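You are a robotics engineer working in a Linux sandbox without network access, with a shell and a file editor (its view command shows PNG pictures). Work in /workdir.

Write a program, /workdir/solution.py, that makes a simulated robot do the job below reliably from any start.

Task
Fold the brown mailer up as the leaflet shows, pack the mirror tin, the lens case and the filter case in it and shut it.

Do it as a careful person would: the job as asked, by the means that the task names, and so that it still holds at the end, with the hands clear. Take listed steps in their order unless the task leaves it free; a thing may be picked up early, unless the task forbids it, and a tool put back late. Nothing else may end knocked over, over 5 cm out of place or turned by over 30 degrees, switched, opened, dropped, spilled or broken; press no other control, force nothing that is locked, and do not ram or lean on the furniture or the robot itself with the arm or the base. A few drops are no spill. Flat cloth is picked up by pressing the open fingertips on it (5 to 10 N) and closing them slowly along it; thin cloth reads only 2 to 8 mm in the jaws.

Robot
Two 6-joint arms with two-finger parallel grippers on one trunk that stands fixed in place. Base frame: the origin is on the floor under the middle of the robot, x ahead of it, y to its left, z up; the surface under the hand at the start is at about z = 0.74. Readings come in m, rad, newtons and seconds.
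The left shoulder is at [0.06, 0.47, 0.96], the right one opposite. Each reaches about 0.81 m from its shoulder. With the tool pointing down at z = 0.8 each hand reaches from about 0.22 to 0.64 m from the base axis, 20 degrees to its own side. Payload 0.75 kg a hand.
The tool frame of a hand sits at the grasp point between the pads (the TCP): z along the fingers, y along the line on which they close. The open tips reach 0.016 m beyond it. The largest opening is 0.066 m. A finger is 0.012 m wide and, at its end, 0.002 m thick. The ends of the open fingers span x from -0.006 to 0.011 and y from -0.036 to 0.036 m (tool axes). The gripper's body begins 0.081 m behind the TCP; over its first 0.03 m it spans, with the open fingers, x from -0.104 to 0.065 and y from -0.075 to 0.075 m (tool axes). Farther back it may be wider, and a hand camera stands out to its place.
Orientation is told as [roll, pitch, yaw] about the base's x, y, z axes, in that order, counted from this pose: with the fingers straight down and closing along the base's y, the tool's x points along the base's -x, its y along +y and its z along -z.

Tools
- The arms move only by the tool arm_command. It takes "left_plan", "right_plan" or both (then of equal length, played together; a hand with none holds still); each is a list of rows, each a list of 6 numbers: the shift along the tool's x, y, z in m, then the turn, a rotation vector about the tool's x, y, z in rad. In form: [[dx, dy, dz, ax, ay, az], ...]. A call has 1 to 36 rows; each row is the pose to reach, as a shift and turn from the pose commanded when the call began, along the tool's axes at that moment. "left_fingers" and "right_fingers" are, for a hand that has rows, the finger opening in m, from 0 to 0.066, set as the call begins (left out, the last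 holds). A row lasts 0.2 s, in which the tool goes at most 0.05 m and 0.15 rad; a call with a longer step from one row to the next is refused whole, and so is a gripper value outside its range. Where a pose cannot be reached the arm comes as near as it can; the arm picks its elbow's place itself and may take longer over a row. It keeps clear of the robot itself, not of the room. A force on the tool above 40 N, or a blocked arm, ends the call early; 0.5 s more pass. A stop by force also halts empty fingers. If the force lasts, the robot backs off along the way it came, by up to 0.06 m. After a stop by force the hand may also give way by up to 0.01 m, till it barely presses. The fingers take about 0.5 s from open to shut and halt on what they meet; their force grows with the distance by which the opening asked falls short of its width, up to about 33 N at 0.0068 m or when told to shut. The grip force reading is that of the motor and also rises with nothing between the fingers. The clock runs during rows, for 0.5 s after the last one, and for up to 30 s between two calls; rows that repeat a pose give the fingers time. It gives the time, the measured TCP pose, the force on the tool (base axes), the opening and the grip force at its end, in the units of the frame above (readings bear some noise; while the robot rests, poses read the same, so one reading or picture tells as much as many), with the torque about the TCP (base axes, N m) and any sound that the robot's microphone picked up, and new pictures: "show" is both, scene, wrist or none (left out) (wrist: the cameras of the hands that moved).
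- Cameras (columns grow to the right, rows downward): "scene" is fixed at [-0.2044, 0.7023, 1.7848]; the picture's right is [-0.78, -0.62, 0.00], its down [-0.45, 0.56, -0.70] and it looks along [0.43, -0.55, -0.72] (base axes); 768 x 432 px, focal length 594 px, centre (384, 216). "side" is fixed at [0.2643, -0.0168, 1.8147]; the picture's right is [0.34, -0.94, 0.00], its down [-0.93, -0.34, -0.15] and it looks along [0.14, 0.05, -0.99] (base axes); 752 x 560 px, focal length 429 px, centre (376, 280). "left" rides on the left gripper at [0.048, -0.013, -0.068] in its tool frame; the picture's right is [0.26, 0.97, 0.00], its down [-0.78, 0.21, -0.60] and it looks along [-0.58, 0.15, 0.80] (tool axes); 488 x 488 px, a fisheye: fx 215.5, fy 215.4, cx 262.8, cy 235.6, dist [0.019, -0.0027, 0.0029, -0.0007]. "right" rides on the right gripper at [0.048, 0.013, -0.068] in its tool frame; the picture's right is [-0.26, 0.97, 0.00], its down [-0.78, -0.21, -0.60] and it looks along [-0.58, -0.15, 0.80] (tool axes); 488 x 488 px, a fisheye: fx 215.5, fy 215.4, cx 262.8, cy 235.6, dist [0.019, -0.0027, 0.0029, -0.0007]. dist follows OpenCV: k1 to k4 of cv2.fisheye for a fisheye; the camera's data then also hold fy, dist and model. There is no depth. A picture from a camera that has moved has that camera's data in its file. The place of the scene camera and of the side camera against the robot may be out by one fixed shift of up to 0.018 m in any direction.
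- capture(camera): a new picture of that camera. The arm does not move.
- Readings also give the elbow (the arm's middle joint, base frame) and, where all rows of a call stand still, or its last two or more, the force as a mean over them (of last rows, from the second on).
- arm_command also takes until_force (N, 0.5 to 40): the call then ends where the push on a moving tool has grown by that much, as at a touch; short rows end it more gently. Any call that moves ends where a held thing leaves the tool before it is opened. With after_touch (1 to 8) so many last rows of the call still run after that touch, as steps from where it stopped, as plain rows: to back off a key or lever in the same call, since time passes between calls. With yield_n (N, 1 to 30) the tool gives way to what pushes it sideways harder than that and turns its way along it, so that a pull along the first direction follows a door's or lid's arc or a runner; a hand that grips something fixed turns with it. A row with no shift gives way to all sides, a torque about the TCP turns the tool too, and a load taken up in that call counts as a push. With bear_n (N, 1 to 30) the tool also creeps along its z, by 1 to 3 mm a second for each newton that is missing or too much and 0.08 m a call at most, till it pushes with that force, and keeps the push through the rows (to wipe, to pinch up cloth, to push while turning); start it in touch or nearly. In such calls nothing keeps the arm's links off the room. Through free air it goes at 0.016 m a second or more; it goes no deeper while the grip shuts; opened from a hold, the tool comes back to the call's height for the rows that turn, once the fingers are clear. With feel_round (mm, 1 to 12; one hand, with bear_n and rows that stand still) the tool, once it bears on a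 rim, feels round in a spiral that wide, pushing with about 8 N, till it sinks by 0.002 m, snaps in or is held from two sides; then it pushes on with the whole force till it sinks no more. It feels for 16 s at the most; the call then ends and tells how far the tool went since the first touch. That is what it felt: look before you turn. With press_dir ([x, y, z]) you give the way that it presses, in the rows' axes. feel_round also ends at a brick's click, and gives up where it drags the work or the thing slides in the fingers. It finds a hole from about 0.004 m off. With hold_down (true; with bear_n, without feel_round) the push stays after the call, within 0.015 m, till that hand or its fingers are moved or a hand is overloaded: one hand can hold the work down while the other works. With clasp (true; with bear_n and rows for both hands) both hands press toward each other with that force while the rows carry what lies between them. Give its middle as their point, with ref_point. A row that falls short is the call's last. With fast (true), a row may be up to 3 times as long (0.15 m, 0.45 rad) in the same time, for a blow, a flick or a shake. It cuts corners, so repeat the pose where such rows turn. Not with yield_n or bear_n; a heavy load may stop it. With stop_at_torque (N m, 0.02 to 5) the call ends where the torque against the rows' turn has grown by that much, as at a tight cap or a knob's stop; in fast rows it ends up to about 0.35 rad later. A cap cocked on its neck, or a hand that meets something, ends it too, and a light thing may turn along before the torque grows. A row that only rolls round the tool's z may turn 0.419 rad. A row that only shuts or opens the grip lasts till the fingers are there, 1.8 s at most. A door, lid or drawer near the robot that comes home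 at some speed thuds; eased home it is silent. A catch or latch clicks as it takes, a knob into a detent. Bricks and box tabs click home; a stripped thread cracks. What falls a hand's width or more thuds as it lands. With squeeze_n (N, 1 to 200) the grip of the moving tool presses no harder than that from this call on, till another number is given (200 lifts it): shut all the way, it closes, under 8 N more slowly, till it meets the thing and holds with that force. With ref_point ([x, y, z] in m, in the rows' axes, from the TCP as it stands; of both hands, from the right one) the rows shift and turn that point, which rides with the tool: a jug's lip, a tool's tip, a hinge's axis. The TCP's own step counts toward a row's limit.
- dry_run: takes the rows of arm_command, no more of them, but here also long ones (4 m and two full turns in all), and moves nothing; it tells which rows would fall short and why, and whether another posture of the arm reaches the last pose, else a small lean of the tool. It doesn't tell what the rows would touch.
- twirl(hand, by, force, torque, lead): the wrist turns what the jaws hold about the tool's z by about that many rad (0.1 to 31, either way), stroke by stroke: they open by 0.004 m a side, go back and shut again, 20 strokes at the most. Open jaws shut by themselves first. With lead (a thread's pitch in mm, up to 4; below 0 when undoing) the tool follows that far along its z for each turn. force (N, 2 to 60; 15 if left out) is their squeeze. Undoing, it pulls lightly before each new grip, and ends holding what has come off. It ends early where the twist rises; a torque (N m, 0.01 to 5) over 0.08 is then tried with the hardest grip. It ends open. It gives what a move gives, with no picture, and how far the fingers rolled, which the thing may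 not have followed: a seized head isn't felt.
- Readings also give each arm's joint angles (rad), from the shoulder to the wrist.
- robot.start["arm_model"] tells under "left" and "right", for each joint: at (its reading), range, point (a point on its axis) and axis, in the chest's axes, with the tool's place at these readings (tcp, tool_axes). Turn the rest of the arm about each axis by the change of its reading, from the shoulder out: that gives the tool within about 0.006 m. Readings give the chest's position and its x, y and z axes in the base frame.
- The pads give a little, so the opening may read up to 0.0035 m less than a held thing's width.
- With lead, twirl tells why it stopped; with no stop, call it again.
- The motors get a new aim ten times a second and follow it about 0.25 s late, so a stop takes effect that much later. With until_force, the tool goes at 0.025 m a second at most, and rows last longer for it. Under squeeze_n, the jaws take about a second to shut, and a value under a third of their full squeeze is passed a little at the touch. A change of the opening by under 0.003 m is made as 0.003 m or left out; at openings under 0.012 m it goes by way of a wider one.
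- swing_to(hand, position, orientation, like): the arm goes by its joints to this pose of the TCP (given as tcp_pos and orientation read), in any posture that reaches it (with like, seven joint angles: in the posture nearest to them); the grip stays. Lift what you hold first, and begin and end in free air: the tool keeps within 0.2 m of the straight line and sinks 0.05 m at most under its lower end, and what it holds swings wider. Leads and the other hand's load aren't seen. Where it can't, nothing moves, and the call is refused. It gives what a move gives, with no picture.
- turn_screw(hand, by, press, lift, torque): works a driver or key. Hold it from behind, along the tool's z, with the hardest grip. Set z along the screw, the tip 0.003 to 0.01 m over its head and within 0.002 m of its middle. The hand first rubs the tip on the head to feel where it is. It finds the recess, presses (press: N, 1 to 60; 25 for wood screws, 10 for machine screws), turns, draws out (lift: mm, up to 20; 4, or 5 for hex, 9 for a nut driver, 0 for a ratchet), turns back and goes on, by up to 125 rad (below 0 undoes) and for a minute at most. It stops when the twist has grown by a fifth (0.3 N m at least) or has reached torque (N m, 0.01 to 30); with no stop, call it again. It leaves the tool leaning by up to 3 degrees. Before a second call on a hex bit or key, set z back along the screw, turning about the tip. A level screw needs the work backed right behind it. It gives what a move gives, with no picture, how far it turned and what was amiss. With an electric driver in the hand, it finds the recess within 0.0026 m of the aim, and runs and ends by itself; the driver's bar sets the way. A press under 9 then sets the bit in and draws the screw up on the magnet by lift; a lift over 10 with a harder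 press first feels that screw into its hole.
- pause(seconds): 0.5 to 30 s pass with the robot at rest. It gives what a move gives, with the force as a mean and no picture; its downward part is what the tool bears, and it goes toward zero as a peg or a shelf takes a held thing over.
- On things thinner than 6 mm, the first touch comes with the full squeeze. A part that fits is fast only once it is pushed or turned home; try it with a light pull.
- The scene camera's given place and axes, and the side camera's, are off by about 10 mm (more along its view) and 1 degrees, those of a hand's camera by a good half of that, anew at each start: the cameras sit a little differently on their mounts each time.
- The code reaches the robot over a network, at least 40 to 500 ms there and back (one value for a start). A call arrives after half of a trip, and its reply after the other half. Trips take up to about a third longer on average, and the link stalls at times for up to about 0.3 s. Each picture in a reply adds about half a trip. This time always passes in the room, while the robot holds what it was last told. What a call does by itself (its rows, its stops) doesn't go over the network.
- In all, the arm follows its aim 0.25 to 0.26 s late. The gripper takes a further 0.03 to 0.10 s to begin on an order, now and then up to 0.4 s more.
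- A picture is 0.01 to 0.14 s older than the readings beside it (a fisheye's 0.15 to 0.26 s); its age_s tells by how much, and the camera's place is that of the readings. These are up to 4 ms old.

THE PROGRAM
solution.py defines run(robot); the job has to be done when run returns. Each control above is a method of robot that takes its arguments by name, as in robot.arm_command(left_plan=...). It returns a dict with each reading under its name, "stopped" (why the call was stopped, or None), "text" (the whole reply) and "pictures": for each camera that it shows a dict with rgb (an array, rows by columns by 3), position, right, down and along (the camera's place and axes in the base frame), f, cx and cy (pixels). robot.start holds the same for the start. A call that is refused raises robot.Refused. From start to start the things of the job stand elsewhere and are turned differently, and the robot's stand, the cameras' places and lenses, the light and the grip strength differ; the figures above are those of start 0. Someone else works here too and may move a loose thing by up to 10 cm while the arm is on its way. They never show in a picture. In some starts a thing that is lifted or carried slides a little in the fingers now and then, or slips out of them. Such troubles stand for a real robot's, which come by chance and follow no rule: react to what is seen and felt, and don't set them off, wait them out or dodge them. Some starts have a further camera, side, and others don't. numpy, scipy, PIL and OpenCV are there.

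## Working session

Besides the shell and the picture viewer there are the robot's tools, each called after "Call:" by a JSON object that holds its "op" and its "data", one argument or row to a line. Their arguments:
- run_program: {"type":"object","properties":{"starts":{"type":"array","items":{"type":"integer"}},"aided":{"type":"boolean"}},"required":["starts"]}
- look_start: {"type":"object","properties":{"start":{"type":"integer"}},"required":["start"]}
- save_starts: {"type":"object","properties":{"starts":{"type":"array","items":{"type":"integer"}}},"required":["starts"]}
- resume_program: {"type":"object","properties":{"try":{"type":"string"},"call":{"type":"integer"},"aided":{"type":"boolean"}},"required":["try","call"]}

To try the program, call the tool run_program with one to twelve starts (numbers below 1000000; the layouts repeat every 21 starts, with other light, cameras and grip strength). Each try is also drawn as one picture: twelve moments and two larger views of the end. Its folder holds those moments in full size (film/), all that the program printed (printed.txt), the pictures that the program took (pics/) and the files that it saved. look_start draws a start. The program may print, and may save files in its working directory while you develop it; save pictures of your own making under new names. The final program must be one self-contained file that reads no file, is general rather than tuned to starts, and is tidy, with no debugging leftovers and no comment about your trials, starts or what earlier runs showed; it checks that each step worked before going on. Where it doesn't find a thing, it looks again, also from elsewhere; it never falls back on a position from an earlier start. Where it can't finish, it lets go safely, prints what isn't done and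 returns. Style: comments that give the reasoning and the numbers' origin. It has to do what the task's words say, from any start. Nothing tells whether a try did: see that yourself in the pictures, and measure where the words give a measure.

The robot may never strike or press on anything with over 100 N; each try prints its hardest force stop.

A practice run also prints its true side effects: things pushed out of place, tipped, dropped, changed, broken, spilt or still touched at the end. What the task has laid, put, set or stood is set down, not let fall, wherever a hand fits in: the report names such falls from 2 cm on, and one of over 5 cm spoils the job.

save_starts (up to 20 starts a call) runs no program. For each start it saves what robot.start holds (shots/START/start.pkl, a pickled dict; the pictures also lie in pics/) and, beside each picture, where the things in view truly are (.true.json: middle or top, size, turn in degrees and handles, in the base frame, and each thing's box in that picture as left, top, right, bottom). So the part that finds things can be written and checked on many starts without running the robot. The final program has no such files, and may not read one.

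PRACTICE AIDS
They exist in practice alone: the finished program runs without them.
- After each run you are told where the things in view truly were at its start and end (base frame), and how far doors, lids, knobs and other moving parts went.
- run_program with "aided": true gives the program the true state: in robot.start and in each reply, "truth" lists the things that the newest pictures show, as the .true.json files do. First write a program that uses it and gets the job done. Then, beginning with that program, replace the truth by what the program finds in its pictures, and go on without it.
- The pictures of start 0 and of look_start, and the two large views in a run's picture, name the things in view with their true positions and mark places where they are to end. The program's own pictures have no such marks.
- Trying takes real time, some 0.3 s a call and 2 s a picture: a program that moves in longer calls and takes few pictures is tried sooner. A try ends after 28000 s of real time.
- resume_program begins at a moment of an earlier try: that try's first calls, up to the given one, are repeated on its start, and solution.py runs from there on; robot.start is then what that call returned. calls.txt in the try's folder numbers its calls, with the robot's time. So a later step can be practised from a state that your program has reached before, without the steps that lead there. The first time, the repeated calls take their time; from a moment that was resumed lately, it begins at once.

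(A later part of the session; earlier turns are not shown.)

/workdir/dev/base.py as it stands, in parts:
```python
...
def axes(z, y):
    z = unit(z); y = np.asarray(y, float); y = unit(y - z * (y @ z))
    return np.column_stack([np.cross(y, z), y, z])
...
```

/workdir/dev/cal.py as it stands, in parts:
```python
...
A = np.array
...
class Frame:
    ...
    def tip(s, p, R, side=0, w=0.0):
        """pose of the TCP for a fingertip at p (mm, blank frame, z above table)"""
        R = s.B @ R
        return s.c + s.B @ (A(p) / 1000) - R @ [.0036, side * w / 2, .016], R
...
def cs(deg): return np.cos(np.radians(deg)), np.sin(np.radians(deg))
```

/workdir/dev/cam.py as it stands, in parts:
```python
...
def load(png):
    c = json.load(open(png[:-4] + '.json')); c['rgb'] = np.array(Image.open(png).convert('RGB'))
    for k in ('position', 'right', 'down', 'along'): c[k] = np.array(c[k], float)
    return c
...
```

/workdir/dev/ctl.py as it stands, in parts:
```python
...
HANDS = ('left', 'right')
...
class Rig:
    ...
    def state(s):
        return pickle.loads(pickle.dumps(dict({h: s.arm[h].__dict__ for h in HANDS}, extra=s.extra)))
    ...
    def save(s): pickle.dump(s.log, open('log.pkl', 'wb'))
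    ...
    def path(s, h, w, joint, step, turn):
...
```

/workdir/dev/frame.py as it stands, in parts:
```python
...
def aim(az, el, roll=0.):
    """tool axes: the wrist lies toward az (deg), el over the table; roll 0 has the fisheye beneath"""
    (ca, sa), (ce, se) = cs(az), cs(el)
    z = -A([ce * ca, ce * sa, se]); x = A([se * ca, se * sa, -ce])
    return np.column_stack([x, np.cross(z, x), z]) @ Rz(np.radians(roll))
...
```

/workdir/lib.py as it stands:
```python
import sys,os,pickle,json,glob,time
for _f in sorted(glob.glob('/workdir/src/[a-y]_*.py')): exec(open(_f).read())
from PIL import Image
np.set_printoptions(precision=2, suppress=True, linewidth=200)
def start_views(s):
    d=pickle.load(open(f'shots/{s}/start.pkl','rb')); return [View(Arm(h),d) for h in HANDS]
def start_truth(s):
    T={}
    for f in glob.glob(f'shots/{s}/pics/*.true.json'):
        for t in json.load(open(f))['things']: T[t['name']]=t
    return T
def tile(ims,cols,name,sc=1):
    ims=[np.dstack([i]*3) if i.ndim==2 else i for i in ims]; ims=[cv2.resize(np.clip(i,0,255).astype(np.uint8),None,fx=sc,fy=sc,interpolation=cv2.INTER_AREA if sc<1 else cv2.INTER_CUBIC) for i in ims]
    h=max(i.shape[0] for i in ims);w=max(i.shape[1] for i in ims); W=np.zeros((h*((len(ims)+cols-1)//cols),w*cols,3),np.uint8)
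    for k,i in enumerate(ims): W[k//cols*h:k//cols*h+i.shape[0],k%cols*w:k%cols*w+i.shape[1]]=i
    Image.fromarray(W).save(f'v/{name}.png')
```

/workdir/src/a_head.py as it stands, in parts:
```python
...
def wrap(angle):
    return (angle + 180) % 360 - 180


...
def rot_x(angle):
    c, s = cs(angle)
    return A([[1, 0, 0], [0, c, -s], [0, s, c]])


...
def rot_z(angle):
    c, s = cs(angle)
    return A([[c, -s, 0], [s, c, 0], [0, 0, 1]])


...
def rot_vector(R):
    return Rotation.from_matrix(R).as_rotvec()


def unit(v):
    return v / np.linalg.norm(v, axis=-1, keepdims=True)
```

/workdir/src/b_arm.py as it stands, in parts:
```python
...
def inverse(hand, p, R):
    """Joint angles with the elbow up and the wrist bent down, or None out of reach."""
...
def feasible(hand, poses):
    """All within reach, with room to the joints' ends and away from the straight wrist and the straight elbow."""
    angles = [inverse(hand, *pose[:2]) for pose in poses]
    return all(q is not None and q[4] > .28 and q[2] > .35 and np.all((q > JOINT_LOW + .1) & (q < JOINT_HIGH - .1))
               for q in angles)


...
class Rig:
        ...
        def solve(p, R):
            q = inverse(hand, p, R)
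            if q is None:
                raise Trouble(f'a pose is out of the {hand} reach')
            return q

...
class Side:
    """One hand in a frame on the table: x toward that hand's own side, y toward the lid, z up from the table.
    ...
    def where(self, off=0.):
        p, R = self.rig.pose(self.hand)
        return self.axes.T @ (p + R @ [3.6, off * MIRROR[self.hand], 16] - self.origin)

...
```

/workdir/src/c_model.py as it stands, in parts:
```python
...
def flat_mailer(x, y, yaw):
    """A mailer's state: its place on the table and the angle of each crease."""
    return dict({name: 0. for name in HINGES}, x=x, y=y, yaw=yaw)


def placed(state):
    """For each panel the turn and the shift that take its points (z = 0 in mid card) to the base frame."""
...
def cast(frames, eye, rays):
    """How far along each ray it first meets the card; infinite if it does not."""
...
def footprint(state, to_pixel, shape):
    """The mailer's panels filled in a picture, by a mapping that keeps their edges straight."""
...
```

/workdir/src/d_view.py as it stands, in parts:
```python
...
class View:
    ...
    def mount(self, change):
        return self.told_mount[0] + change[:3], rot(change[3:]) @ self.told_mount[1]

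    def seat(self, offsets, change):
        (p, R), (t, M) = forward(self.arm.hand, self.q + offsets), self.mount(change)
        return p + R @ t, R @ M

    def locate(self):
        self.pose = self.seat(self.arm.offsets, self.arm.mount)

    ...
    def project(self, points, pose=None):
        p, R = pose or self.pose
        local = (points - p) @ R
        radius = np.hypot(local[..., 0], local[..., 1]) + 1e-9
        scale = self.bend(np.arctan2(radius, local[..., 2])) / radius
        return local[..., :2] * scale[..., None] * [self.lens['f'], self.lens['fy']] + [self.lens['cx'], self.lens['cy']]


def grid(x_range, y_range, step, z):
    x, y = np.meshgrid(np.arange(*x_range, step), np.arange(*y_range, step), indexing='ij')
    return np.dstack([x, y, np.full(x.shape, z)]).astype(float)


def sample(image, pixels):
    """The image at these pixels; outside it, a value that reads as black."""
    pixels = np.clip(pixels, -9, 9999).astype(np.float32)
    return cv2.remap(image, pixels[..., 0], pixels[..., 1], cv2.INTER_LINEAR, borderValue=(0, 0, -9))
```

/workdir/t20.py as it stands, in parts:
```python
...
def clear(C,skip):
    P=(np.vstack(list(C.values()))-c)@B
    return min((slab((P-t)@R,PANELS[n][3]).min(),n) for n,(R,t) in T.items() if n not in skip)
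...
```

View /workdir/v/a.png

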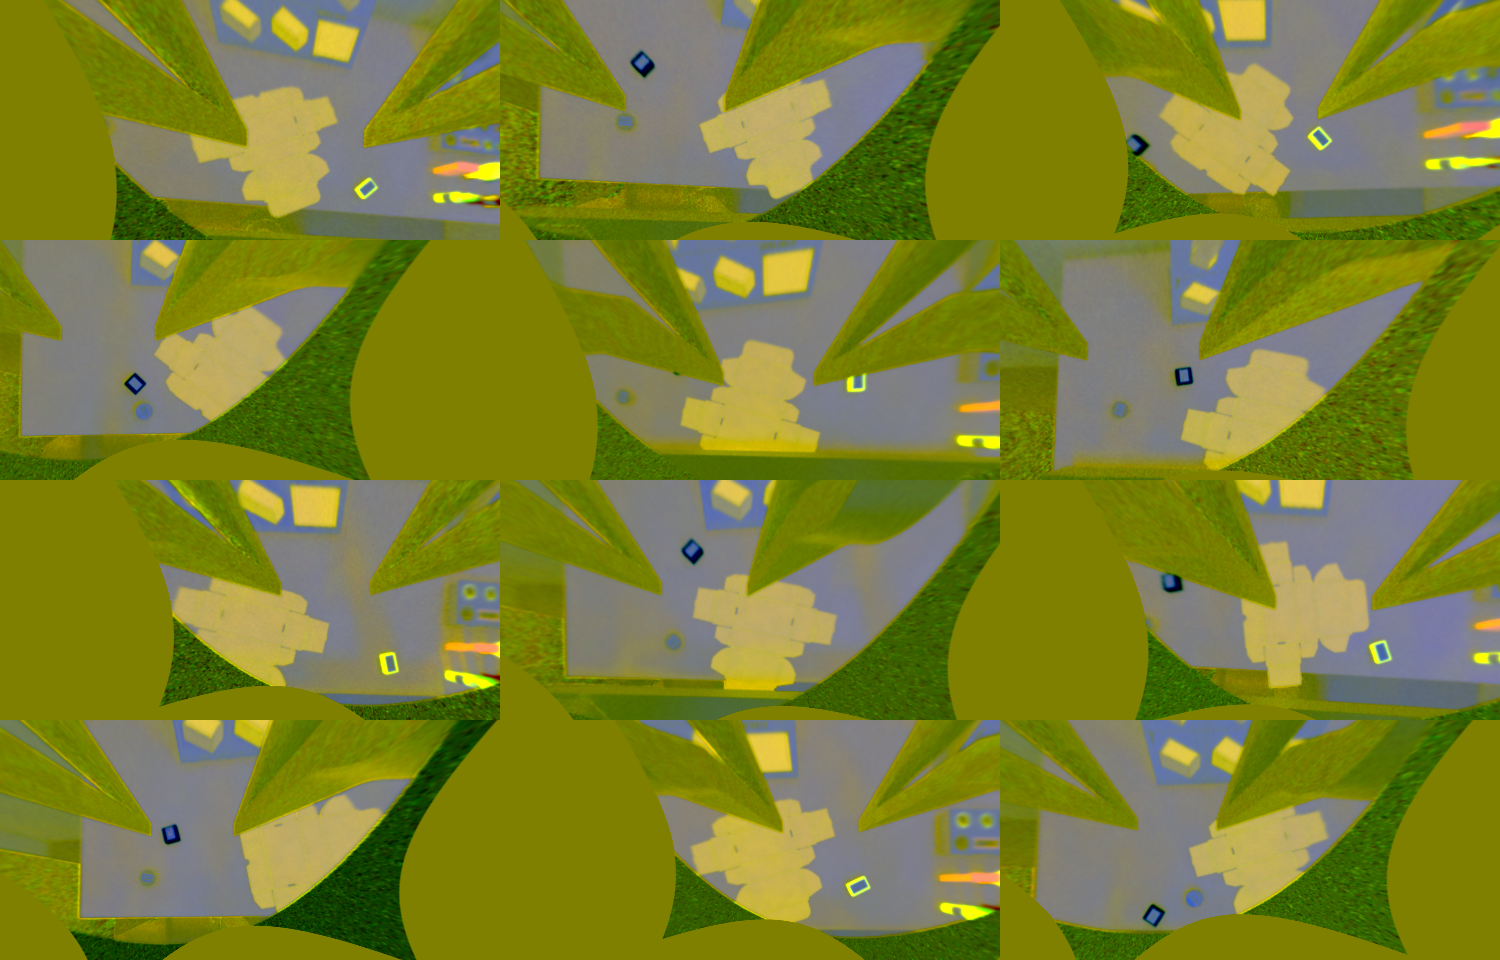

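```bash
cd /workdir; cat > src/e_fit.py <<'E'
DARK = -.95         # the black fingers and arms are darker than this against the table
WARM = .18          # halfway between the table and the card


def find_edges(view, pixels, normals, reach, contrast):
    """The best edge along each normal, as its pixel and its strength. contrast rates the maps inside and outside."""
    steps = np.arange(-reach - 1.5, reach + 1.51, .5)
    profile = sample(view.maps, pixels[:, None] + steps[:, None] * normals[:, None])
    steps = steps[3:-3]
    strength = contrast(profile[:, :-6], profile[:, 6:]) * np.exp(-.5 * (steps / (1.5 * reach)) ** 2)
    k, i = np.clip(strength.argmax(1), 1, len(steps) - 2), np.arange(len(pixels))
    before, best, after = strength[i, k - 1], strength[i, k], strength[i, k + 1]
    offset = steps[k] + .5 * np.clip(.5 * (before - after) / (before - 2 * best + after - 1e-9), -1, 1)
    return pixels + offset[:, None] * normals, best


def image_normals(view, pose, points, along, out):
    pixels = view.project(points, pose)
    tangent = view.project(points + .1 * along, pose) - pixels
    normals = unit(tangent[:, ::-1] * [1, -1] + 1e-12)
    return pixels, normals * np.sign(((view.project(points + .1 * out, pose) - pixels) * normals).sum(1))[:, None]


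def track(match, spread, reaches):
    """Fits changes of known spread to edges that are searched anew over ever shorter reaches (px).

    match(x, reach) returns the function that gives the distances to the edges found. Gives the changes, their
    information matrix and the last distances.
    """
    x, steps = np.zeros(len(spread)), np.diag(spread) / 1000
    for reach in reaches:
        distances, scale = match(x, reach), max(.6, reach / 4)
        for _ in range(3):
            r = distances(x)
            J = np.column_stack([distances(x + step) - r for step in steps]) / np.diag(steps)
            weights = .25 / (scale ** 2 + r ** 2)       # neighbouring points err alike, so four count as one
            information = J.T @ (J * weights[:, None]) + np.diag(spread ** -2.)
            x = x - np.linalg.solve(information, J.T @ (weights * r) + x / spread ** 2)
    return x, information, distances(x)


def rim_points(frames, which):
    return np.einsum('nij,nj->ni', frames[0][RIM_PANEL[which]], RIM_POINT[which]) + frames[1][RIM_PANEL[which]]


def outline(view, pose, frames):
    """The rim points at which the mailer ends against the background: their numbers, pixels and outward normals."""
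    R, points = frames[0][RIM_PANEL], rim_points(frames, slice(None))
    rays = points - pose[0]
    out, face = np.einsum('nij,nj->ni', R, RIM_OUT), R[:, :, 2] * np.sign(RIM_POINT[:, 2:])
    which = np.flatnonzero((rays * out).sum(1) * (rays * face).sum(1) < 0)
    along = np.einsum('nij,nj->ni', R[which], RIM_ALONG[which])
    rays, aside = unit(rays[which]), unit(np.cross(rays[which], along))
    aside *= np.sign((aside * (out + face)[which]).sum(1))[:, None]
    free = np.ones(len(which), bool)
    for gap in (.02, .003):         # rad: about 4 px and 1 px
        free[free] = np.isinf(cast(frames, pose[0], (rays + gap * aside)[free]))
    return which[free], *image_normals(view, pose, points[which[free]], along[free], aside[free])


def card_contrast(inside, outside):
    lit = (outside[..., 2] > DARK) & (inside[..., 2] > DARK - .4) & (inside[..., 0] > WARM / 2)
    return np.where(lit, inside[..., 0] - outside[..., 0], 0)


def fit_mailer(views, state, loose, slop, reaches):
    """Fits the entries of the state named in loose (name: spread) and each camera's pose (slop: mm, degrees).

    Gives the state, the cameras' poses and the share of the outline that lies on edges.
    """
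    def unpack(x):
        poses = [(view.pose[0] + c[:3], rot(c[3:]) @ view.pose[1])
                 for view, c in zip(views, x[len(loose):].reshape(-1, 6))]
        return dict(state, **{name: state[name] + change for name, change in zip(loose, x)}), poses

    def match(x, reach):
        now, poses = unpack(x)
        frames, found = placed(now), []
        seen.clear()
        for view, pose in zip(views, poses):
            which, pixels, normals = outline(view, pose, frames)
            edges, strength = find_edges(view, pixels, normals, reach, card_contrast)
            good = strength > .1
            found.append((which[good], edges[good], normals[good]))
            seen.append(np.sum(sample(view.maps, (pixels + 2 * normals)[None])[..., 2] > DARK))

        def distances(x):
            now, poses = unpack(x)
            frames = placed(now)
            return np.concatenate([((view.project(rim_points(frames, which), pose) - edges) * normals).sum(1)
                                   for view, pose, (which, edges, normals) in zip(views, poses, found)])
        return distances

    seen = []
    spread = A([*loose.values()] + ([slop[0]] * 3 + [np.radians(slop[1])] * 3) * len(views), float)
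    x, _, distances = track(match, spread, reaches)
    return *unpack(x), np.sum(abs(distances) < 1.2) / max(sum(seen), 60)


def finger_edges(opening):
    """Points on the fingers' straight edges (tool axes), the edges' directions, and the way out of the finger."""
    points, along, out = [], [], []
    for side in (-1, 1):
        # The tip's end, the pad's far edge and the back's near edge, with y counted from the pad's tip.
        for a, b, stops in (((8.5, -.2, 16), (-1.2, -.2, 16), np.linspace(.25, .75, 6)),
                            ((-1.2, -.2, 16), (-17.2, 4.1, -30), np.linspace(.06, 1, 14)),
                            ((15.9, 17, -20), (8.5, 1.8, 16), np.linspace(.2, .92, 12))):
            a, b = ((A(end) + [0, opening / 2, 0]) * [1, side, 1] for end in (a, b))
            for u in stops:
                points.append(a + (b - a) * u)
                along.append(unit(b - a))
                out.append(side)
    return A(points), A(along), A(out)


def fit_mount(views):
    """Where the camera truly sits on its hand, from the fingers' outlines: the change and its information matrix."""
    points, along, side = finger_edges(OPEN)

    def match(x, reach):
        found = []
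        for view in views:
            pixels = view.project(points, view.mount(x))
            tangent = view.project(points + .1 * along, view.mount(x)) - pixels
            normals = unit(tangent[:, ::-1] * [-1, 1]) * side[:, None]
            edges, strength = find_edges(view, pixels, normals, reach, lambda inside, outside: np.where(
                inside[..., 2] < DARK / 2, np.exp(outside[..., 2]) - np.exp(inside[..., 2]), 0))
            found.append((edges, normals * (strength > .2)[:, None] / np.sqrt(len(views))))
        return lambda x: np.concatenate([((view.project(points, view.mount(x)) - edges) * normals).sum(1)
                                         for view, (edges, normals) in zip(views, found)])

    return track(match, A([5.] * 3 + [.007] * 3), (35, 30, 20, 12, 8, 5, 3, 3))[:2]


def calibrate(arms, mounts, sightings, places):
    """Finds the joints' offsets, the cameras' mounts and the blank's places that explain all sightings together.

    A sighting is (view, number of the blank's place, the camera's pose in the blank's frame). Gives the places and
    each sighting's miss in mm.
    """
    def misses(x):
        out = []
        for view, number, (p_seen, R_seen) in sightings:
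            own, (px, py, yaw) = x[12 * HANDS.index(view.arm.hand):][:12], x[24 + 3 * number:][:3]
            p, R = view.seat(own[:6], own[6:])
            R_blank = R @ R_seen.T
            out.append(np.r_[p - R_blank @ p_seen - [px, py, TABLE], rot_vector(R_blank @ rot_z(-yaw)) * 250])
        return A(out)

    def residuals(x):
        # The offsets' spread is the told 2 to 6 degrees of the hand, most of which lies in the light wrist.
        priors = [np.r_[own[:6] / A([.015, .015, .015, .04, .04, .04]),
                        np.linalg.cholesky(mounts[hand][1]).T @ (own[6:] - mounts[hand][0])]
                  for hand, own in zip(HANDS, x[:24].reshape(2, 12))]
        return np.concatenate([misses(x).ravel(), *priors, (x[24:] - np.ravel(places)) / 100])

    start = np.concatenate([np.r_[arms[hand].offsets, arms[hand].mount] for hand in HANDS] + [np.ravel(places)])
    x = least_squares(residuals, start, x_scale='jac', loss='soft_l1', f_scale=2).x
    for hand, own in zip(HANDS, x[:24].reshape(2, 12)):
        arms[hand].offsets, arms[hand].mount = own[:6], own[6:]
    return x[24:].reshape(-1, 3), np.linalg.norm(misses(x), axis=1)


class Plan:
    """The table from above, put together from views."""
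    X, Y = (60, 820), (-620, 720)

    def __init__(self, views, step, height):
        self.step, self.points = step, grid(self.X, self.Y, step, TABLE + height)
        self.layers = A([sample(view.maps, view.project(self.points)) for view in views])
        # Pixels next to a finger are half dark and of no sure colour.
        self.known = A([cv2.erode((layer[..., 2] > DARK).astype(np.uint8), np.ones((3, 3))) for layer in self.layers])

    def mean(self, feature):
        """A feature of the colours, over the views that see each cell; 0 where none does."""
        return ((feature(*np.moveaxis(self.layers, -1, 0)) * self.known).sum(0)
                / np.maximum(self.known.sum(0), 1)).astype(np.float32)

    def cell(self, points):
        """Column and row."""
        return (points[..., 1::-1] - [self.Y[0], self.X[0]]) / self.step

    def best(self, scores):
        """The best of {turn: map of scores}, as x, y, turn, score."""
        turn = max(scores, key=lambda turn: scores[turn].max())
        i = np.unravel_index(scores[turn].argmax(), scores[turn].shape)
        return *self.points[i][:2], turn, scores[turn][i]


def find_blank(views):
    """The flat blank at any place and turn, or None."""
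    plan = Plan(views, 5, CARD)
    card = plan.mean(lambda warm, rosy, light: np.clip((warm - WARM) / .1, -1, 1))
    scores = {}
    for yaw in range(-180, 180, 4):
        shape = footprint(flat_mailer(0, 0, yaw), lambda p: p[:, 1::-1] / plan.step + 56, (113, 113))
        scores[yaw] = cv2.filter2D(card, -1, shape / shape.sum(), borderType=cv2.BORDER_CONSTANT)
    x, y, yaw, score = plan.best(scores)
    return flat_mailer(x, y, yaw) if score > .45 else None


# Length, width, whether round, the height at which its colour shows, and that colour as a number from 0 to 1.
# The cases are coloured all over; the tin's bright side mirrors the table, so only its grey top stands out.
THINGS = {
    'lens case': (46, 46, False, 8, lambda warm, rosy, light: np.clip((-warm - .35) / .4, 0, 1)),
    'filter case': (58, 40, False, 8, lambda warm, rosy, light: np.clip((rosy - .3) / .3, 0, 1)),
    'mirror tin': (50, 50, True, 16, lambda warm, rosy, light: np.clip(-warm / .14, 0, 1) * (abs(rosy) < .25))}
THING_HEIGHT = 16.


def find_thing(name, views, near=None, within=150.):
    """x, y and the direction of the thing's length, or None."""
    length, width, disc, height, colour = THINGS[name]
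    plan = Plan(views, 2, height)
    own = plan.mean(colour)
    cases = plan.mean(lambda *c: THINGS['lens case'][4](*c) + THINGS['filter case'][4](*c))
    # Its colour has to end at its edge, and the tin is not to be taken for a case's white label.
    u, v = np.moveaxis(grid((-50, 51), (-50, 51), plan.step, 0)[..., :2], -1, 0)
    scores = {}
    for turn in [0] if disc else range(0, 90 if length == width else 180, 3):
        c, s = cs(turn)
        edge = np.hypot(u, v) - length / 2 if disc else np.maximum(abs(u * c + v * s) - length / 2,
                                                                   abs(v * c - u * s) - width / 2)
        body = np.clip(.5 - edge / 2, 0, 1) * (edge > (-99 if disc else -7))
        ring = np.clip(.5 + edge / 2, 0, 1) * (edge < 12)
        scores[turn] = cv2.filter2D(own, -1, body / body.sum() - ring / ring.sum())
        if disc:
            scores[turn] -= 4 * cv2.filter2D(cases, -1, (edge < 0) / np.sum(edge < 0))
        if near is not None:
            scores[turn][np.linalg.norm(plan.points[..., :2] - near[:2], axis=2) > within] = 0
    x, y, turn, score = plan.best(scores)
    find_thing.score = score
    return A([x, y, turn]) if score > .3 else None


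E
cat > u2.py <<'E'
exec(open('lib.py').read())
for s in range(20):
    t0=time.time(); V=start_views(s); T=start_truth(s); m=T['brown mailer']
    M={v.arm.hand:fit_mount([v]) for v in V}
    for v in V: v.arm.mount=M[v.arm.hand][0]; v.locate()
    b=find_blank(V); out=''
    if b:
        out='%4.0f %4.0f %3.0f'%(b['x']-m['centre'][0]*1e3,b['y']-m['centre'][1]*1e3,wrap(b['yaw']-m['yaw']))
        S=[]
        for v in V:
            _,(P,),share=fit_mailer([v],b,{},(20,4),(30,20,12,6,3,3)); out+=' %.2f'%share
            B=rot_z(b['yaw']); c=A([b['x'],b['y'],TABLE]); B2=rot_z(m['yaw']); v.pose=(A([*m['centre'][:2],.74])*1e3+B2@B.T@(P[0]-c),B2@B.T@P[1])
    for n in THINGS:
        r=find_thing(n,V); t=T[n]
        out+=' | '+('none' if r is None else '%3.0f %3.0f %3.0f'%(r[0]-t['centre'][0]*1e3,r[1]-t['centre'][1]*1e3,(r[2]-t['yaw']+45)%90-45))+' %.2f'%find_thing.score
    print(s,out,np.round(M['right'][0][:3]),np.round(M['left'][0][:3]),'%.1fs'%(time.time()-t0))
E
python3 u2.py
```

```text
0  -34   23  -7 1.01 1.02 |   1   2   1 0.67 |   7  -4   0 0.30 |  -4  -1   0 0.63 [-11.  -6.  11.] [ 1. -0.  4.] 1.7s
1  -31   19   2 1.01 0.97 |   1   2   1 0.65 |   0   1  -1 0.48 |  -1   1   2 0.70 [4. 0. 1.] [ 5.  2. -0.] 1.6s
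2   -7   11  -1 1.00 1.00 |   2   1  -1 0.80 |   2  -5  -1 0.47 |  -1  -1   3 0.64 [-2. -1.  3.] [-2.  1. -5.] 1.6s
3  |   8  -1   2 0.70 |  14 -33   2 0.50 | 538 -481 -24 0.55 [ 3. -1.  3.] [-0. -3. -1.] 1.5s
4  -16   14   0 1.00 1.01 |  -5   0   2 0.72 |   3  -6  -1 0.34 |  -3  -2  -5 0.76 [-3.  5. -8.] [ 5.  1. -1.] 1.6s
5  -11    4   2 1.01 0.98 |  -1  -1  -1 0.73 |   1  -2  -1 0.42 |  -1   0 -13 0.79 [ 5. -2. -4.] [-1.  1.  3.] 1.7s
6    3   -1   0 1.01 1.00 |  -2   0  -2 0.72 | none 0.22 |  -2  -1  -3 0.72 [ 0.  4. -5.] [ 0.  2. -2.] 1.6s
7   -1   -3  -3 1.00 0.97 |   1   2   0 0.69 | -155 -289 -37 0.42 |  -2   0  19 0.65 [-11.  -3.  11.] [-4. -1.  4.] 1.6s
8  -12    3  -4 1.01 1.00 |   1   0   2 0.70 |   5  -2   1 0.44 |  -6  -3  -4 0.69 [-1.  4.  1.] [-1.  3. -3.] 1.5s
9   18    5  -3 1.00 1.00 |   2  -4  -1 0.35 |  -3  -2   1 0.34 |   1  -2 -42 0.82 [-3. -7. 11.] [ 0.  6. -1.] 1.6s
10   15   -3   2 1.00 1.08 |   1   2  -1 0.55 |   2  -4  -2 0.38 |  -2   0 -29 0.69 [ 8.  1. -5.] [-5. -3.  0.] 1.6s
11   14  -20   0 1.01 0.76 |  -1   0  -1 0.78 | none 0.25 |  -4  -2  21 0.67 [-4. -6. -3.] [-5.  3.  9.] 1.5s
12  -34    5  -5 1.00 1.00 |  -1  -1   3 0.66 |   2  -4   0 0.45 |  -1  -2 -38 0.70 [8. 1. 7.] [ 6.  1. -3.] 1.6s
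13    5   -1   0 0.90 1.02 |   4   2   0 0.59 |  -2  -5   0 0.38 |  -1   0 -43 0.73 [-4. -9.  6.] [11. -5. -6.] 1.6s
14   -9   23  -2 1.00 1.00 |  -2   1   0 0.78 |   1  -5   0 0.51 | 295 -619  -8 0.58 [ 7.  5. -3.] [-0. -1. -4.] 1.6s
15    6    3  -2 0.99 0.99 |   1   2   2 0.73 | -191 -350  27 0.32 | -452 157 -21 0.62 [ 7.  2. -8.] [-5. -0. 10.] 1.5s
16  -11   -8   0 1.00 1.01 |   0  -1  -2 0.81 |   3  -3   0 0.51 |  -4  -2 -15 0.62 [2. 1. 1.] [0. 0. 1.] 1.5s
17  |   4  19  -2 0.39 |  17 -34   4 0.42 | 385 -150 -45 0.46 [1. 5. 3.] [0. 3. 2.] 1.4s
18   -1  -19  -1 0.99 1.01 |  -3  -2   0 0.64 | none 0.21 |  -2  -7  12 0.58 [-6.  1.  6.] [-0.  1.  4.] 1.5s
19   -7    0  -3 0.99 1.01 |   0   0   2 0.70 |  -1   1   0 0.44 |  -1   1 -44 0.79 [ 1. -5. -2.] [-4. -0. -1.] 1.5s
```

```bash
cd /workdir; cat >> lib.py <<'E'
def fake_view(hand,pose):
    v=start_views(16)[HANDS.index(hand)]; v.q=inverse(hand,*pose[:2]); v.locate(); return v
def finger_mask(hand):
    f=f'v/mask_{hand}.npy'
    if not os.path.exists(f): np.save(f,np.mean([start_views(s)[HANDS.index(hand)].maps[...,2]<DARK for s in range(20)],0))
    return np.load(f)
def draw(v,state,im,pose=None,col=(0,255,0),sc=1):
    pose=pose or v.pose; fr=placed(state); P=rim_points(fr,slice(None)); d=np.linalg.norm(P-pose[0],axis=1); vis=cast(fr,pose[0],unit(P-pose[0]))>d-2
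    for u in v.project(P[vis],pose): cv2.circle(im,tuple(np.round((u+.5)*sc*16-8).astype(int)),6,col,-1,cv2.LINE_AA,4)
    return im
def folded(n,x=390,y=0):
    s=flat_mailer(x,y,-90)
    if n>=1: s['back']=85
    if n>=2: s['front']=85
    for h in HANDS:
        if n>=3: s[h+' front ear']=s[h+' back ear']=89
        if n>=4: s[h+' outer']=s[h+' top']=s[h+' inner']=s['back']=s['front']=90
        if n>=5: s[h+' wing']=93; s['tuck']=50
    if n>=6: s['lid']=s['tuck']=90
    return s
E
cat > u3.py <<'E'
exec(open('lib.py').read())
ims=[]; h='right'
for tip,R in (([130,-60,130],aim(-15,65,0)),([150,-40,120],aim(-10,50,0)),([170,-80,170],aim(-25,75,0)),([170,-50,150],aim(-10,60,180)),([120,-70,150],aim(0,75,90))):
    F=Side(None,h,folded(0)); P=F.tip(tip,R); v=fake_view(h,P); print(v.q,feasible(h,[P]),F.axes.T@(v.pose[0]-F.origin))
    for n in (0,2,5):
        im=np.dstack([(200-170*finger_mask(h))]*3).astype(np.uint8); ims.append(draw(v,folded(n),im,col=(255,0,0)))
tile([ims[i*3+j] for j in range(3) for i in range(5)],5,'a',.62)
E
python3 u3.py
```

```text
[ 0.8   0.18  2.02  0.38  0.59 -0.79] True [199.8  -91.35 188.68]
[ 0.61  0.19  2.18  1.14  0.52 -1.74] True [234.69 -67.34 157.13]
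[ 0.84  0.05  2.    0.1   0.85 -0.36] True [ 223.02 -118.21  240.91]
[0.63 0.08 2.13 0.63 0.63 1.92] True [176.79 -38.79 245.54]
[0.84 0.24 1.81 0.22 0.91 0.72] True [ 130.23 -113.66  235.37]
```

View /workdir/v/a.png

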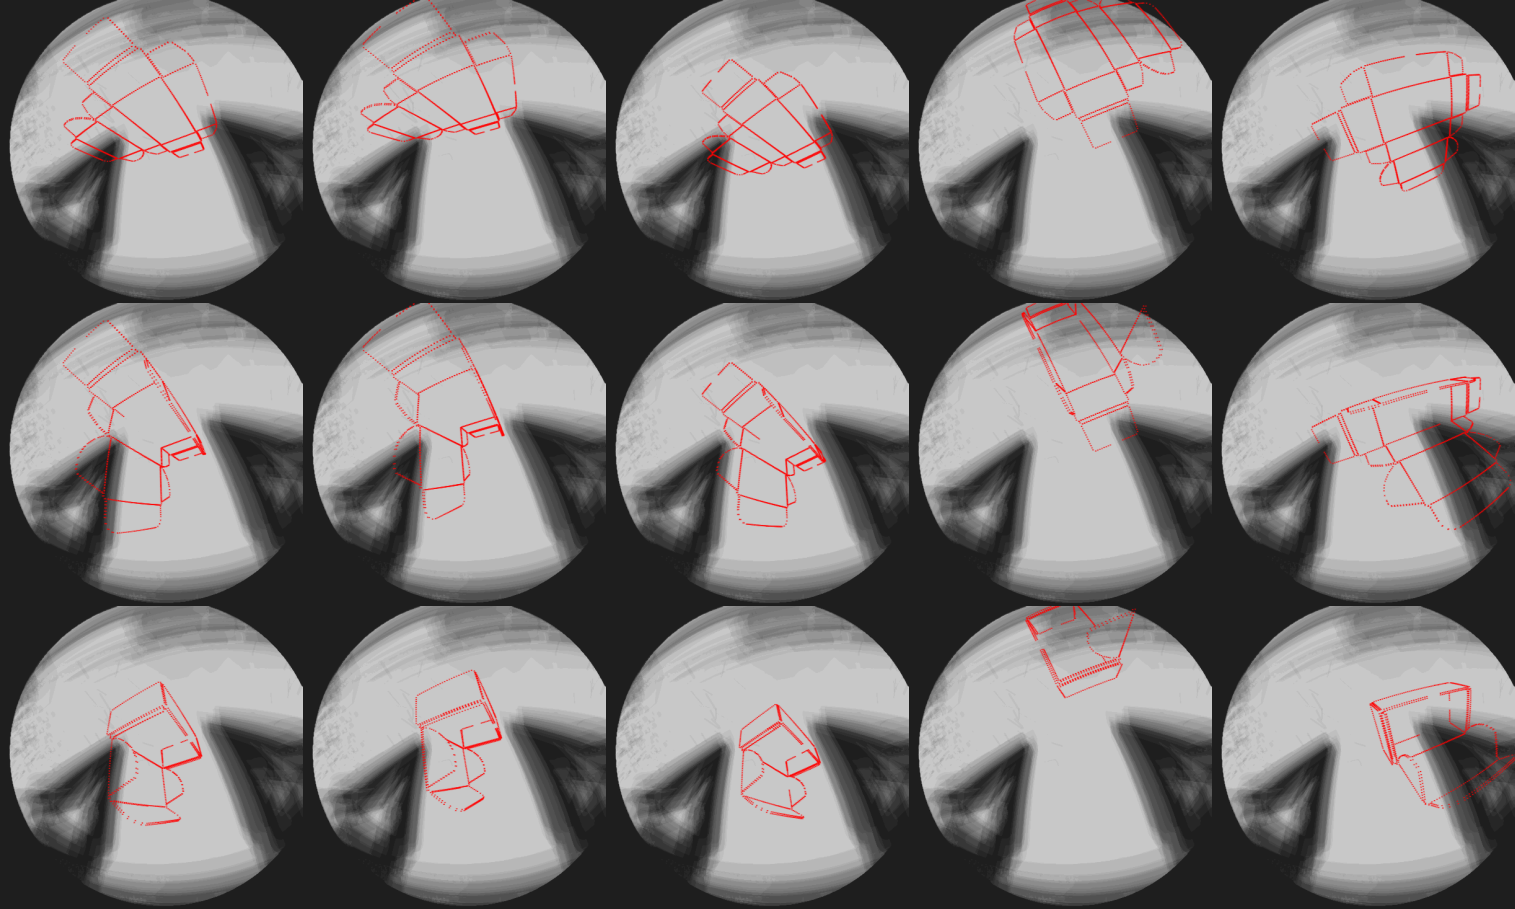

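```bash
cd /workdir; cat > u3.py <<'E'
exec(open('lib.py').read())
ims=[]; h='right'
for tip,R in (([165,10,125],aim(-10,42,0)),([165,0,125],aim(0,45,0)),([170,10,135],aim(-8,48,0)),([165,10,125],aim(-10,45,-15)),([165,10,125],aim(-10,45,15))):
    F=Side(None,h,folded(0)); P=F.tip(tip,R); v=fake_view(h,P); print(v.q,feasible(h,[P]),F.axes.T@(v.pose[0]-F.origin),inverse(h,*Side(None,h,folded(0,320)).tip(tip,R)[:2]))
    for n in (2,5):
        im=np.dstack([(200-170*finger_mask(h))]*3).astype(np.uint8); ims.append(draw(v,folded(n),im,col=(255,0,0)))
tile([ims[i*2+j] for j in range(2) for i in range(5)],5,'a',.62)
F=Side(None,h,folded(0))
for x,y,t,roll in ((0,-20,3,-90),(28,15,22,-90),(-28,15,22,-90),(28,15,33,90),(0,-20,3,90)):
    print(x,y,t,roll,[inverse(h,*F.tip([x,y,z],rot_x(t)@aim(0,90,roll))[:2]) for z in (7,90)])
E
python3 u3.py
```

```text
[ 0.45  0.28  2.1   1.34  0.67 -2.03] True [253.94 -18.09 149.5 ] [ 0.55  0.14  2.34  1.53  0.59 -2.17]
[ 0.44  0.31  2.03  1.13  0.79 -1.97] True [256.06 -12.22 154.31] [ 0.54  0.16  2.27  1.27  0.69 -2.06]
[ 0.46  0.25  2.04  1.06  0.68 -1.77] True [256.83 -14.54 169.03] [ 0.57  0.09  2.28  1.19  0.58 -1.83]
[ 0.47  0.27  2.08  1.23  0.65 -2.18] True [255.75  -6.51 153.12] [ 0.57  0.13  2.32  1.41  0.55 -2.29]
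[ 0.46  0.28  2.08  1.23  0.65 -1.65] True [247.42 -27.99 157.6 ] [ 0.57  0.13  2.31  1.4   0.56 -1.77]
0 -20 3 -90 [array([ 1.01,  0.96,  1.02, -0.05,  1.13, -2.11]), array([ 1.01,  0.84,  0.97, -0.05,  1.31, -2.12])]
28 15 22 -90 [array([ 1.04,  0.85,  1.32, -0.45,  0.83, -1.82]), array([ 1.04,  0.7 ,  1.29, -0.4 ,  0.99, -1.91])]
-28 15 22 -90 [array([ 1.09,  1.02,  0.96, -0.4 ,  1.01, -1.86]), array([ 1.09,  0.89,  0.92, -0.37,  1.17, -1.93])]
28 15 33 90 [array([ 1.09,  0.84,  1.4 , -0.77,  0.77,  1.62]), array([ 1.09,  0.68,  1.39, -0.66,  0.9 ,  1.47])]
0 -20 3 90 [array([ 1.  ,  0.98,  0.99, -0.05,  1.15,  1.02]), array([ 1.  ,  0.86,  0.93, -0.05,  1.32,  1.01])]
```

View /workdir/v/a.png

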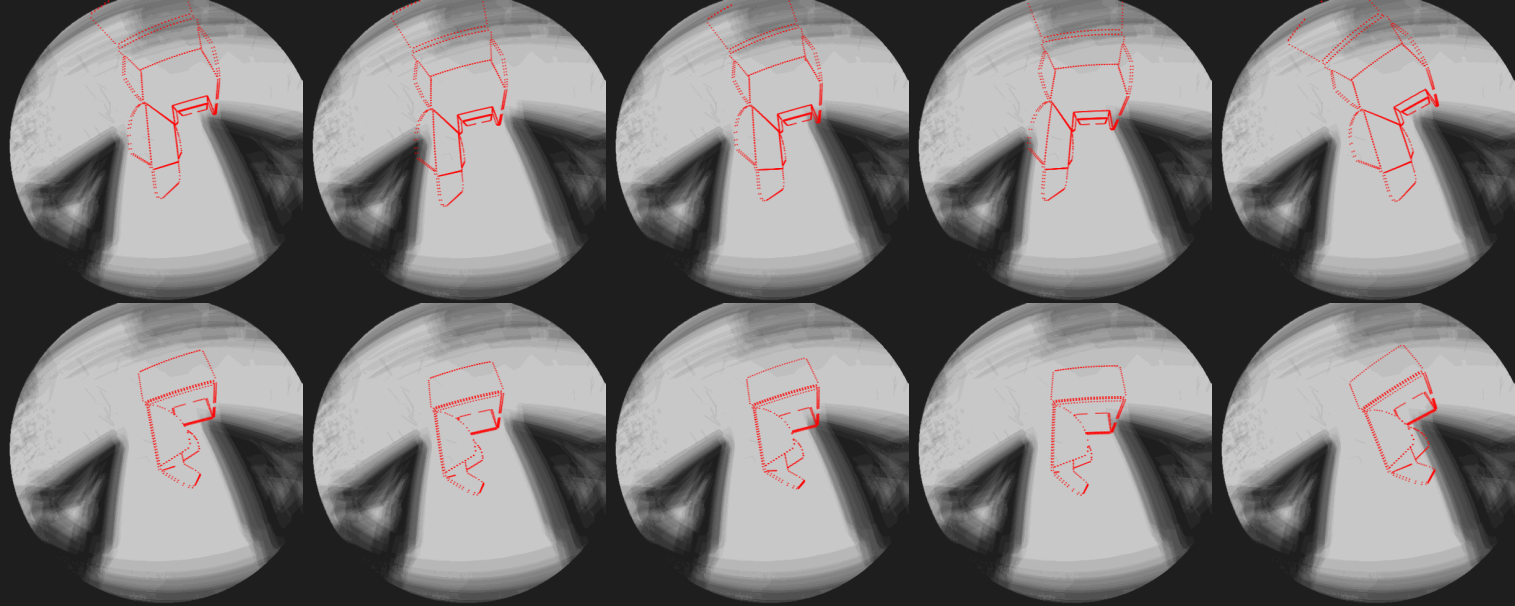

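```bash
cd /workdir
for r in 021 022 026 028 045 047; do echo "== $r"; sed -n '/^def run(robot)/,$p' runs/${r}_start9/solution.py | grep -v "^def run\|Rig(robot\|finally\|try:" | cut -c1-260; done; cut -c1-150 runs/022_start9/printed.txt runs/026_start9/printed.txt
```

```text
== 021
        box = see(); F = Side(box, 'right'); G = Side(box, 'left'); F.c[2] -= .002
        H = aim(10, 62, 0); E = aim(0, 85, 90)
        b.mv(left=G([40, 172, 90], H), right=F([140, 172, 90], E, -33), left_fingers=0., right_fingers=.066, **TRAVEL)
        press(b, G, (40, 172), H); b.mv(right=F([140, 172, 15], E, -33), step=.03)
        b.mv(right=nick(F, (82.2, 172), (1, 0), 48.2, 50, E), step=.006, hold=3); tell(b, F, 'wing', -33)
        b.mv(right=F([145, 172, 40], E, -33), left=[G([40, 172, 40], H)]); tell(b, F, 'off', -33)
        H = aim(-90, 50, 0); C = aim(0, 29, 90)
        b.mv(left=G([10, 0, 50], H), right=F([140, 170, 25], C, -33), left_fingers=.066, **TRAVEL); press(b, G, (10, 0), H, 14); at(b)
        b.mv(right=[F([135, 168, 3], C, -33), F([120, 168, 1], C, -33), F([94, 166, 2], C, -33)], step=.008); tell(b, F, 'wedge', -33)
        for t, x, el in ((7, 92, 28), (14, 86, 24), (22, 78, 18), (35, 74, 10), (50, 74, 8), (65, 74, 8), (80, 74, 8), (97, 74, 8), (70, 74, 8), (42, 74, 8)):
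            c, s = cs(t); b.mv(right=F(wall_pt(1, x, t, 115, 0), Rx(np.radians(t * .8)) @ aim(0, el, 90), -33, [0, -1.5 * s, 1.5 * c]), step=.01); tell(b, F, 'lift%d' % t, -33)
            if t in (22, 97): shot(b, 'right', 'scene'); at(b)
== 022
        box = see(); F = Side(box, 'right'); G = Side(box, 'left'); F.c[2] -= .002
        b.mv(right=[lift_pose(F, t, 0) for t in (80, 65, 50, 40)], step=.015)
        H = aim(0, 55, 0)
        b.mv(left=G([10, 0, 50], aim(-90, 50, 0))); b.mv(left=G([146, 10, 50], H), **TRAVEL); press(b, G, (146, 10), H, 20); tell(b, G, 'hold'); at(b)
        b.mv(right=[lift_pose(F, t) for t in (50, 65, 80, 95)], step=.015); tell(b, F, 'lift', -33)
        for t in (110, 130, 148):
            b.mv(right=[lift_pose(F, t - 8), lift_pose(F, t)], step=.01); tell(b, F, 'lift%d' % t, -33)
        shot(b, 'scene'); b.call('pause', seconds=10); tell(b, F, 'held', -33)
        b.mv(right=[lift_pose(F, t, 0) for t in (135, 120, 105, 90, 75, 65)], step=.015); tell(b, F, 'back', -33)
        P = lift_pose(F, 68, 0); b.mv(right=(P[0] - P[1][:, 2] * .09, P[1])); tell(b, F, 'out', -33)
        b.mv(left=G([146, 10, 90], H)); park(b); see(); tell(b, F, 'end'); at(b)
== 026
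        box = see()
        F = Side(box, 'right'); F.c[2] -= .002
        lever(b, F, (22, -51.5), (0, -1), 57.7, aim(0, 90, 0), 30); box = true_box(b); at(b)
        F = Side(box, 'right'); G = Side(box, 'left'); F.c[2] -= .002; H2 = aim(0, 52, 0); P = front_pose(F, 12, 0, 8)
        b.mv(left=G([149, 0, 90], H2), right=(P[0] + .05 * UP, P[1]), left_fingers=.066, **TRAVEL); press(b, G, (149, 0), H2, 20); b.mv(right=P, step=.015); tell(b, F, 'down', 33)
        for ts in ((12, 12, 20, 28), (36, 45, 55, 65), (75, 85, 95)):
            b.mv(right=[front_pose(F, t) for t in ts], step=.008); tell(b, F, 'push', 33)
        b.mv(right=front_pose(F, 115), right_fingers=.024); tell(b, F, 'push', 12)
        b.mv(right=[front_pose(F, t) for t in (130, 142, 155, 165, 174)], step=.008); tell(b, F, 'push', 12)
        shot(b, 'scene'); b.call('pause', seconds=5); tell(b, F, 'held', 12)
        W = [front_pose(F, t, 0) for t in (160, 145, 130, 115, 100)] + [F([-30, -64, 50], aim(-45, 72, 0) @ Rz(.75), 12), F([-30, -64, 100], aim(-45, 72, 0) @ Rz(.75), 12)]
        W[-2] = (W[-3][0] + F.B @ [0, -.022, 0], W[-3][1]); W[-1] = (W[-2][0] + .05 * UP, W[-2][1])
        b.mv(right=W, step=.012); tell(b, F, 'back', 12)
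        b.mv(left=G([149, 0, 70], H2)); park(b); see(); tell(b, F, 'end'); at(b)
== 028
        for h in ('right', 'left'):
            box = see(); F = Side(box, h); G = Side(box, OTHER[h]); F.c[2] -= .002 * (h == 'right'); H = aim(0, 58, 0)
            b.mv(**{G.h: G([22, -13, 110], H), G.h + '_fingers': 0.03}, **TRAVEL); press(b, G, (22, -13), H, 16); tell(b, G, 'hold')
            ear(b, F, -1, 84, -17); ear(b, F, 1, 76)
            b.mv(**{G.h: G([22, -13, 110], H)}, step=.03); park(b); see(); tell(b, F, 'end'); at(b)
        shot(b, 'scene')
== 045
        box = true_box(b); S = {h: Side(box, h) for h in HANDS}; S['right'].c[2] -= .002; F, G = S['left'], S['right']; h = F.h
        R = Rx(np.radians(22)) @ aim(0, 90, 90)
        b.mv(right=[G([90, -6, 50], Ry(-.2) @ R), G([90, -25, 100], R), G([170, -25, 110], R)])
        box = see(); S = {h: Side(box, h) for h in HANDS}; S['right'].c[2] -= .002; F, G = S['left'], S['right']
        hold_front(b, G, f=16); at(b)
        W = nick(F, (158.4, -25), (1, 0), 54.8, 45, aim(0, 85, 90))
        b.mv(**{h: (W[0][0] + .08 * UP, W[0][1]), h + '_fingers': .066}, **TRAVEL); b.mv(**{h: (W[0][0] + .008 * UP, W[0][1])}); b.mv(**{h: W}, step=.006); tell(b, F, 'nick', -33)
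        b.mv(**{h: [F([225, -25, 45], W[0][1] * 0 + aim(0, 85, 90), -33), F([250, -25, 70], aim(0, 85, 90), -33)]}); tell(b, F, 'free'); at(b)
        side_up(b, F, G); park(b); at(b); shot(b, 'side', 'scene')
== 047
    def sides():
        box = see(); S = {h: Side(box, h) for h in HANDS}; S['right'].c[2] -= .002; return S['left'], S['right']
        G, F = sides(); hold_front(b, G, 90, 18, -35); wing(b, F); leave_front(b, G, -35); park(b); at(b)
        F, G = sides(); hold_front(b, G, 90, 18, -35); wing(b, F); leave_front(b, G, -35); park(b); at(b)
        F, G = sides(); hold_corner(b, G); tuck(b, F); at(b)
hold l [145  11   5] lag [-1  1  0] F [ 4 -4 21] w66 bw=41 lwt=1 l=1 rlw=16 ([2, -2, 2], -91.0, 0) 
AT 63
lift r [ 71  43 118] lag [-1  1  1] F [-1  2  2] w66 lfe=1 lwt=1 l=4 rlw=16 ([-2, -2, 4], -91.0, 0) 
lift110 r [ 70  11 111] lag [-1 -1  1] F [-1  3  2] w66 lfe=1 lwt=1 l=4 rlw=16 ([-2, -2, 4], -91.0, 0) 
lift130 r [ 70 -23  92] lag [-2 -1  2] F [ 2 -1  4] w66 lfe=1 lwt=1 l=4 rlw=16 ([-2, -2, 4], -92.0, 0) 
lift148 r [ 70 -42  67] lag [-2  4  4] F [1 1 6] w66 lbe=-5 lfe=1 lwt=1 l=18 rlw=16 ([-2, -2, 4], -92.0, 0) 
held r [ 70 -43  66] lag [-2  3  2] F [4 0 7] w66 lbe=-9 lfe=1 lwt=1 l=16 rlw=16 ([-2, -2, 3], -92.0, 0) 
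back r [ 71 101 107] lag [-1  0  1] F [ 2 -3  2] w66 bw=83 lbe=-1 lfe=1 lwt=1 l=6 rbe=-1 rlw=16 ([-2, -2, 4], -92.0, 0) 
out r [160  88 113] lag [-1  2  0] F [-1  3 -4] w66 bw=83 lbe=-1 lfe=1 lwt=1 rbe=-1 rlw=16 ([-2, -2, 4], -92.0, 0) 
end r [307 -12 193] lag [-1  3  1] F [-1  1 -3] w66 lbe=-1 lfe=1 lwt=1 rbe=-1 rlw=16 ([-5, -3, 4], -91.0, 0) 
AT 75
over r [ 21 -48  10] lag [-1  0  1] F [2 0 2] w66 bw=80 lfe=1 l=5 rbe=-1 rlw=16 ([0, 0, 4], -90.0, 0) 
land r [ 23 -49   2] lag [ 1 -1 -1] F [ 0  0 27] w66 bw=80 lfe=1 l=5 rbe=-1 rlw=16 ([0, 0, 3], -90.0, 0) 
shut14 r [ 22 -50   4] lag [ 0 -1  1] F [-7  2 15] w63 bw=80 lfe=1 l=5 rbe=-1 rlw=16 ([0, -1, 3], -90.0, 0) 
lever6 r [ 23 -51   2] lag [ 1 -2 -1] F [ 6 -4 22] w57 bw=80 fw=33 lbe=-1 lfe=1 l=5 rbe=-1 rlw=16 ([0, 0, 3], -90.0, 0) 
up r [ 22 -47  59] lag [ 0  1 -1] F [ 0  0 -3] w66 bw=79 fw=12 lfe=1 l=5 rbe=-1 rlw=16 ([-1, 4, 3], -90.0, 0) 
AT 92
down r [ -30 -115    3] lag [ 0 -1  1] F [0 0 1] w66 bw=79 fw=12 lbe=-1 lfe=1 lwt=1 l=5 ([1, 1, 4], -90.0, 0) 
push r [ -28 -100   14] lag [ 2  1 -5] F [ 0 -5 -4] w66 bw=79 fw=22 lbe=-1 lfe=1 lwt=1 l=5 ([1, 2, 5], -90.0, 1) 
push r [-28 -79  42] lag [ 1 -3 -2] F [ 9 -9  1] w66 bw=79 fw=51 lbe=-1 lfe=1 low=3 lwt=3 l=5 ([2, 8, 16], -87.0, 6) 
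push r [-30 -51  49] lag [ 0 -2 -2] F [ 7 -8  2] w66 bw=79 fw=84 lbe=-1 lfe=-1 low=3 lwt=1 l=5 ([2, 9, 10], -87.0, 4) 
push r [-28 -33  44] lag [ 2  0 -3] F [-5  1 -1] w24 bw=79 fw=106 lbe=-1 lfe=-1 l=5 ([3, 10, 4], -87.0, 0) 
push r [-33  -6  28] lag [-3 -2 18] F [ 15 -12  26] w24 bw=79 fw=144 lbe=-1 lfe=-11 l=5 rfe=-10 ([0, 16, 3], -86.0, 0) 
held r [-33  -2  23] lag [-3  1 14] F [ 7 -3 18] w23 bw=79 fw=152 lbe=-1 lfe=-42 l=5 rfe=-42 ([0, 16, 3], -86.0, 0) 
back r [-31 -69  99] lag [-1 -2 -2] F [ 0 -2 -4] w24 bw=79 fw=84 lbe=-1 lfe=-17 lwt=1 l=5 rfe=-17 ([0, 16, 4], -86.0, 0) 
end r [302 -68 192] lag [0 0 0] F [-3  4 -1] w24 lbe=-1 lfe=-17 rfe=-17 rlw=16 ([-2, 13, 4], -85.0, 0) 
AT 107
```

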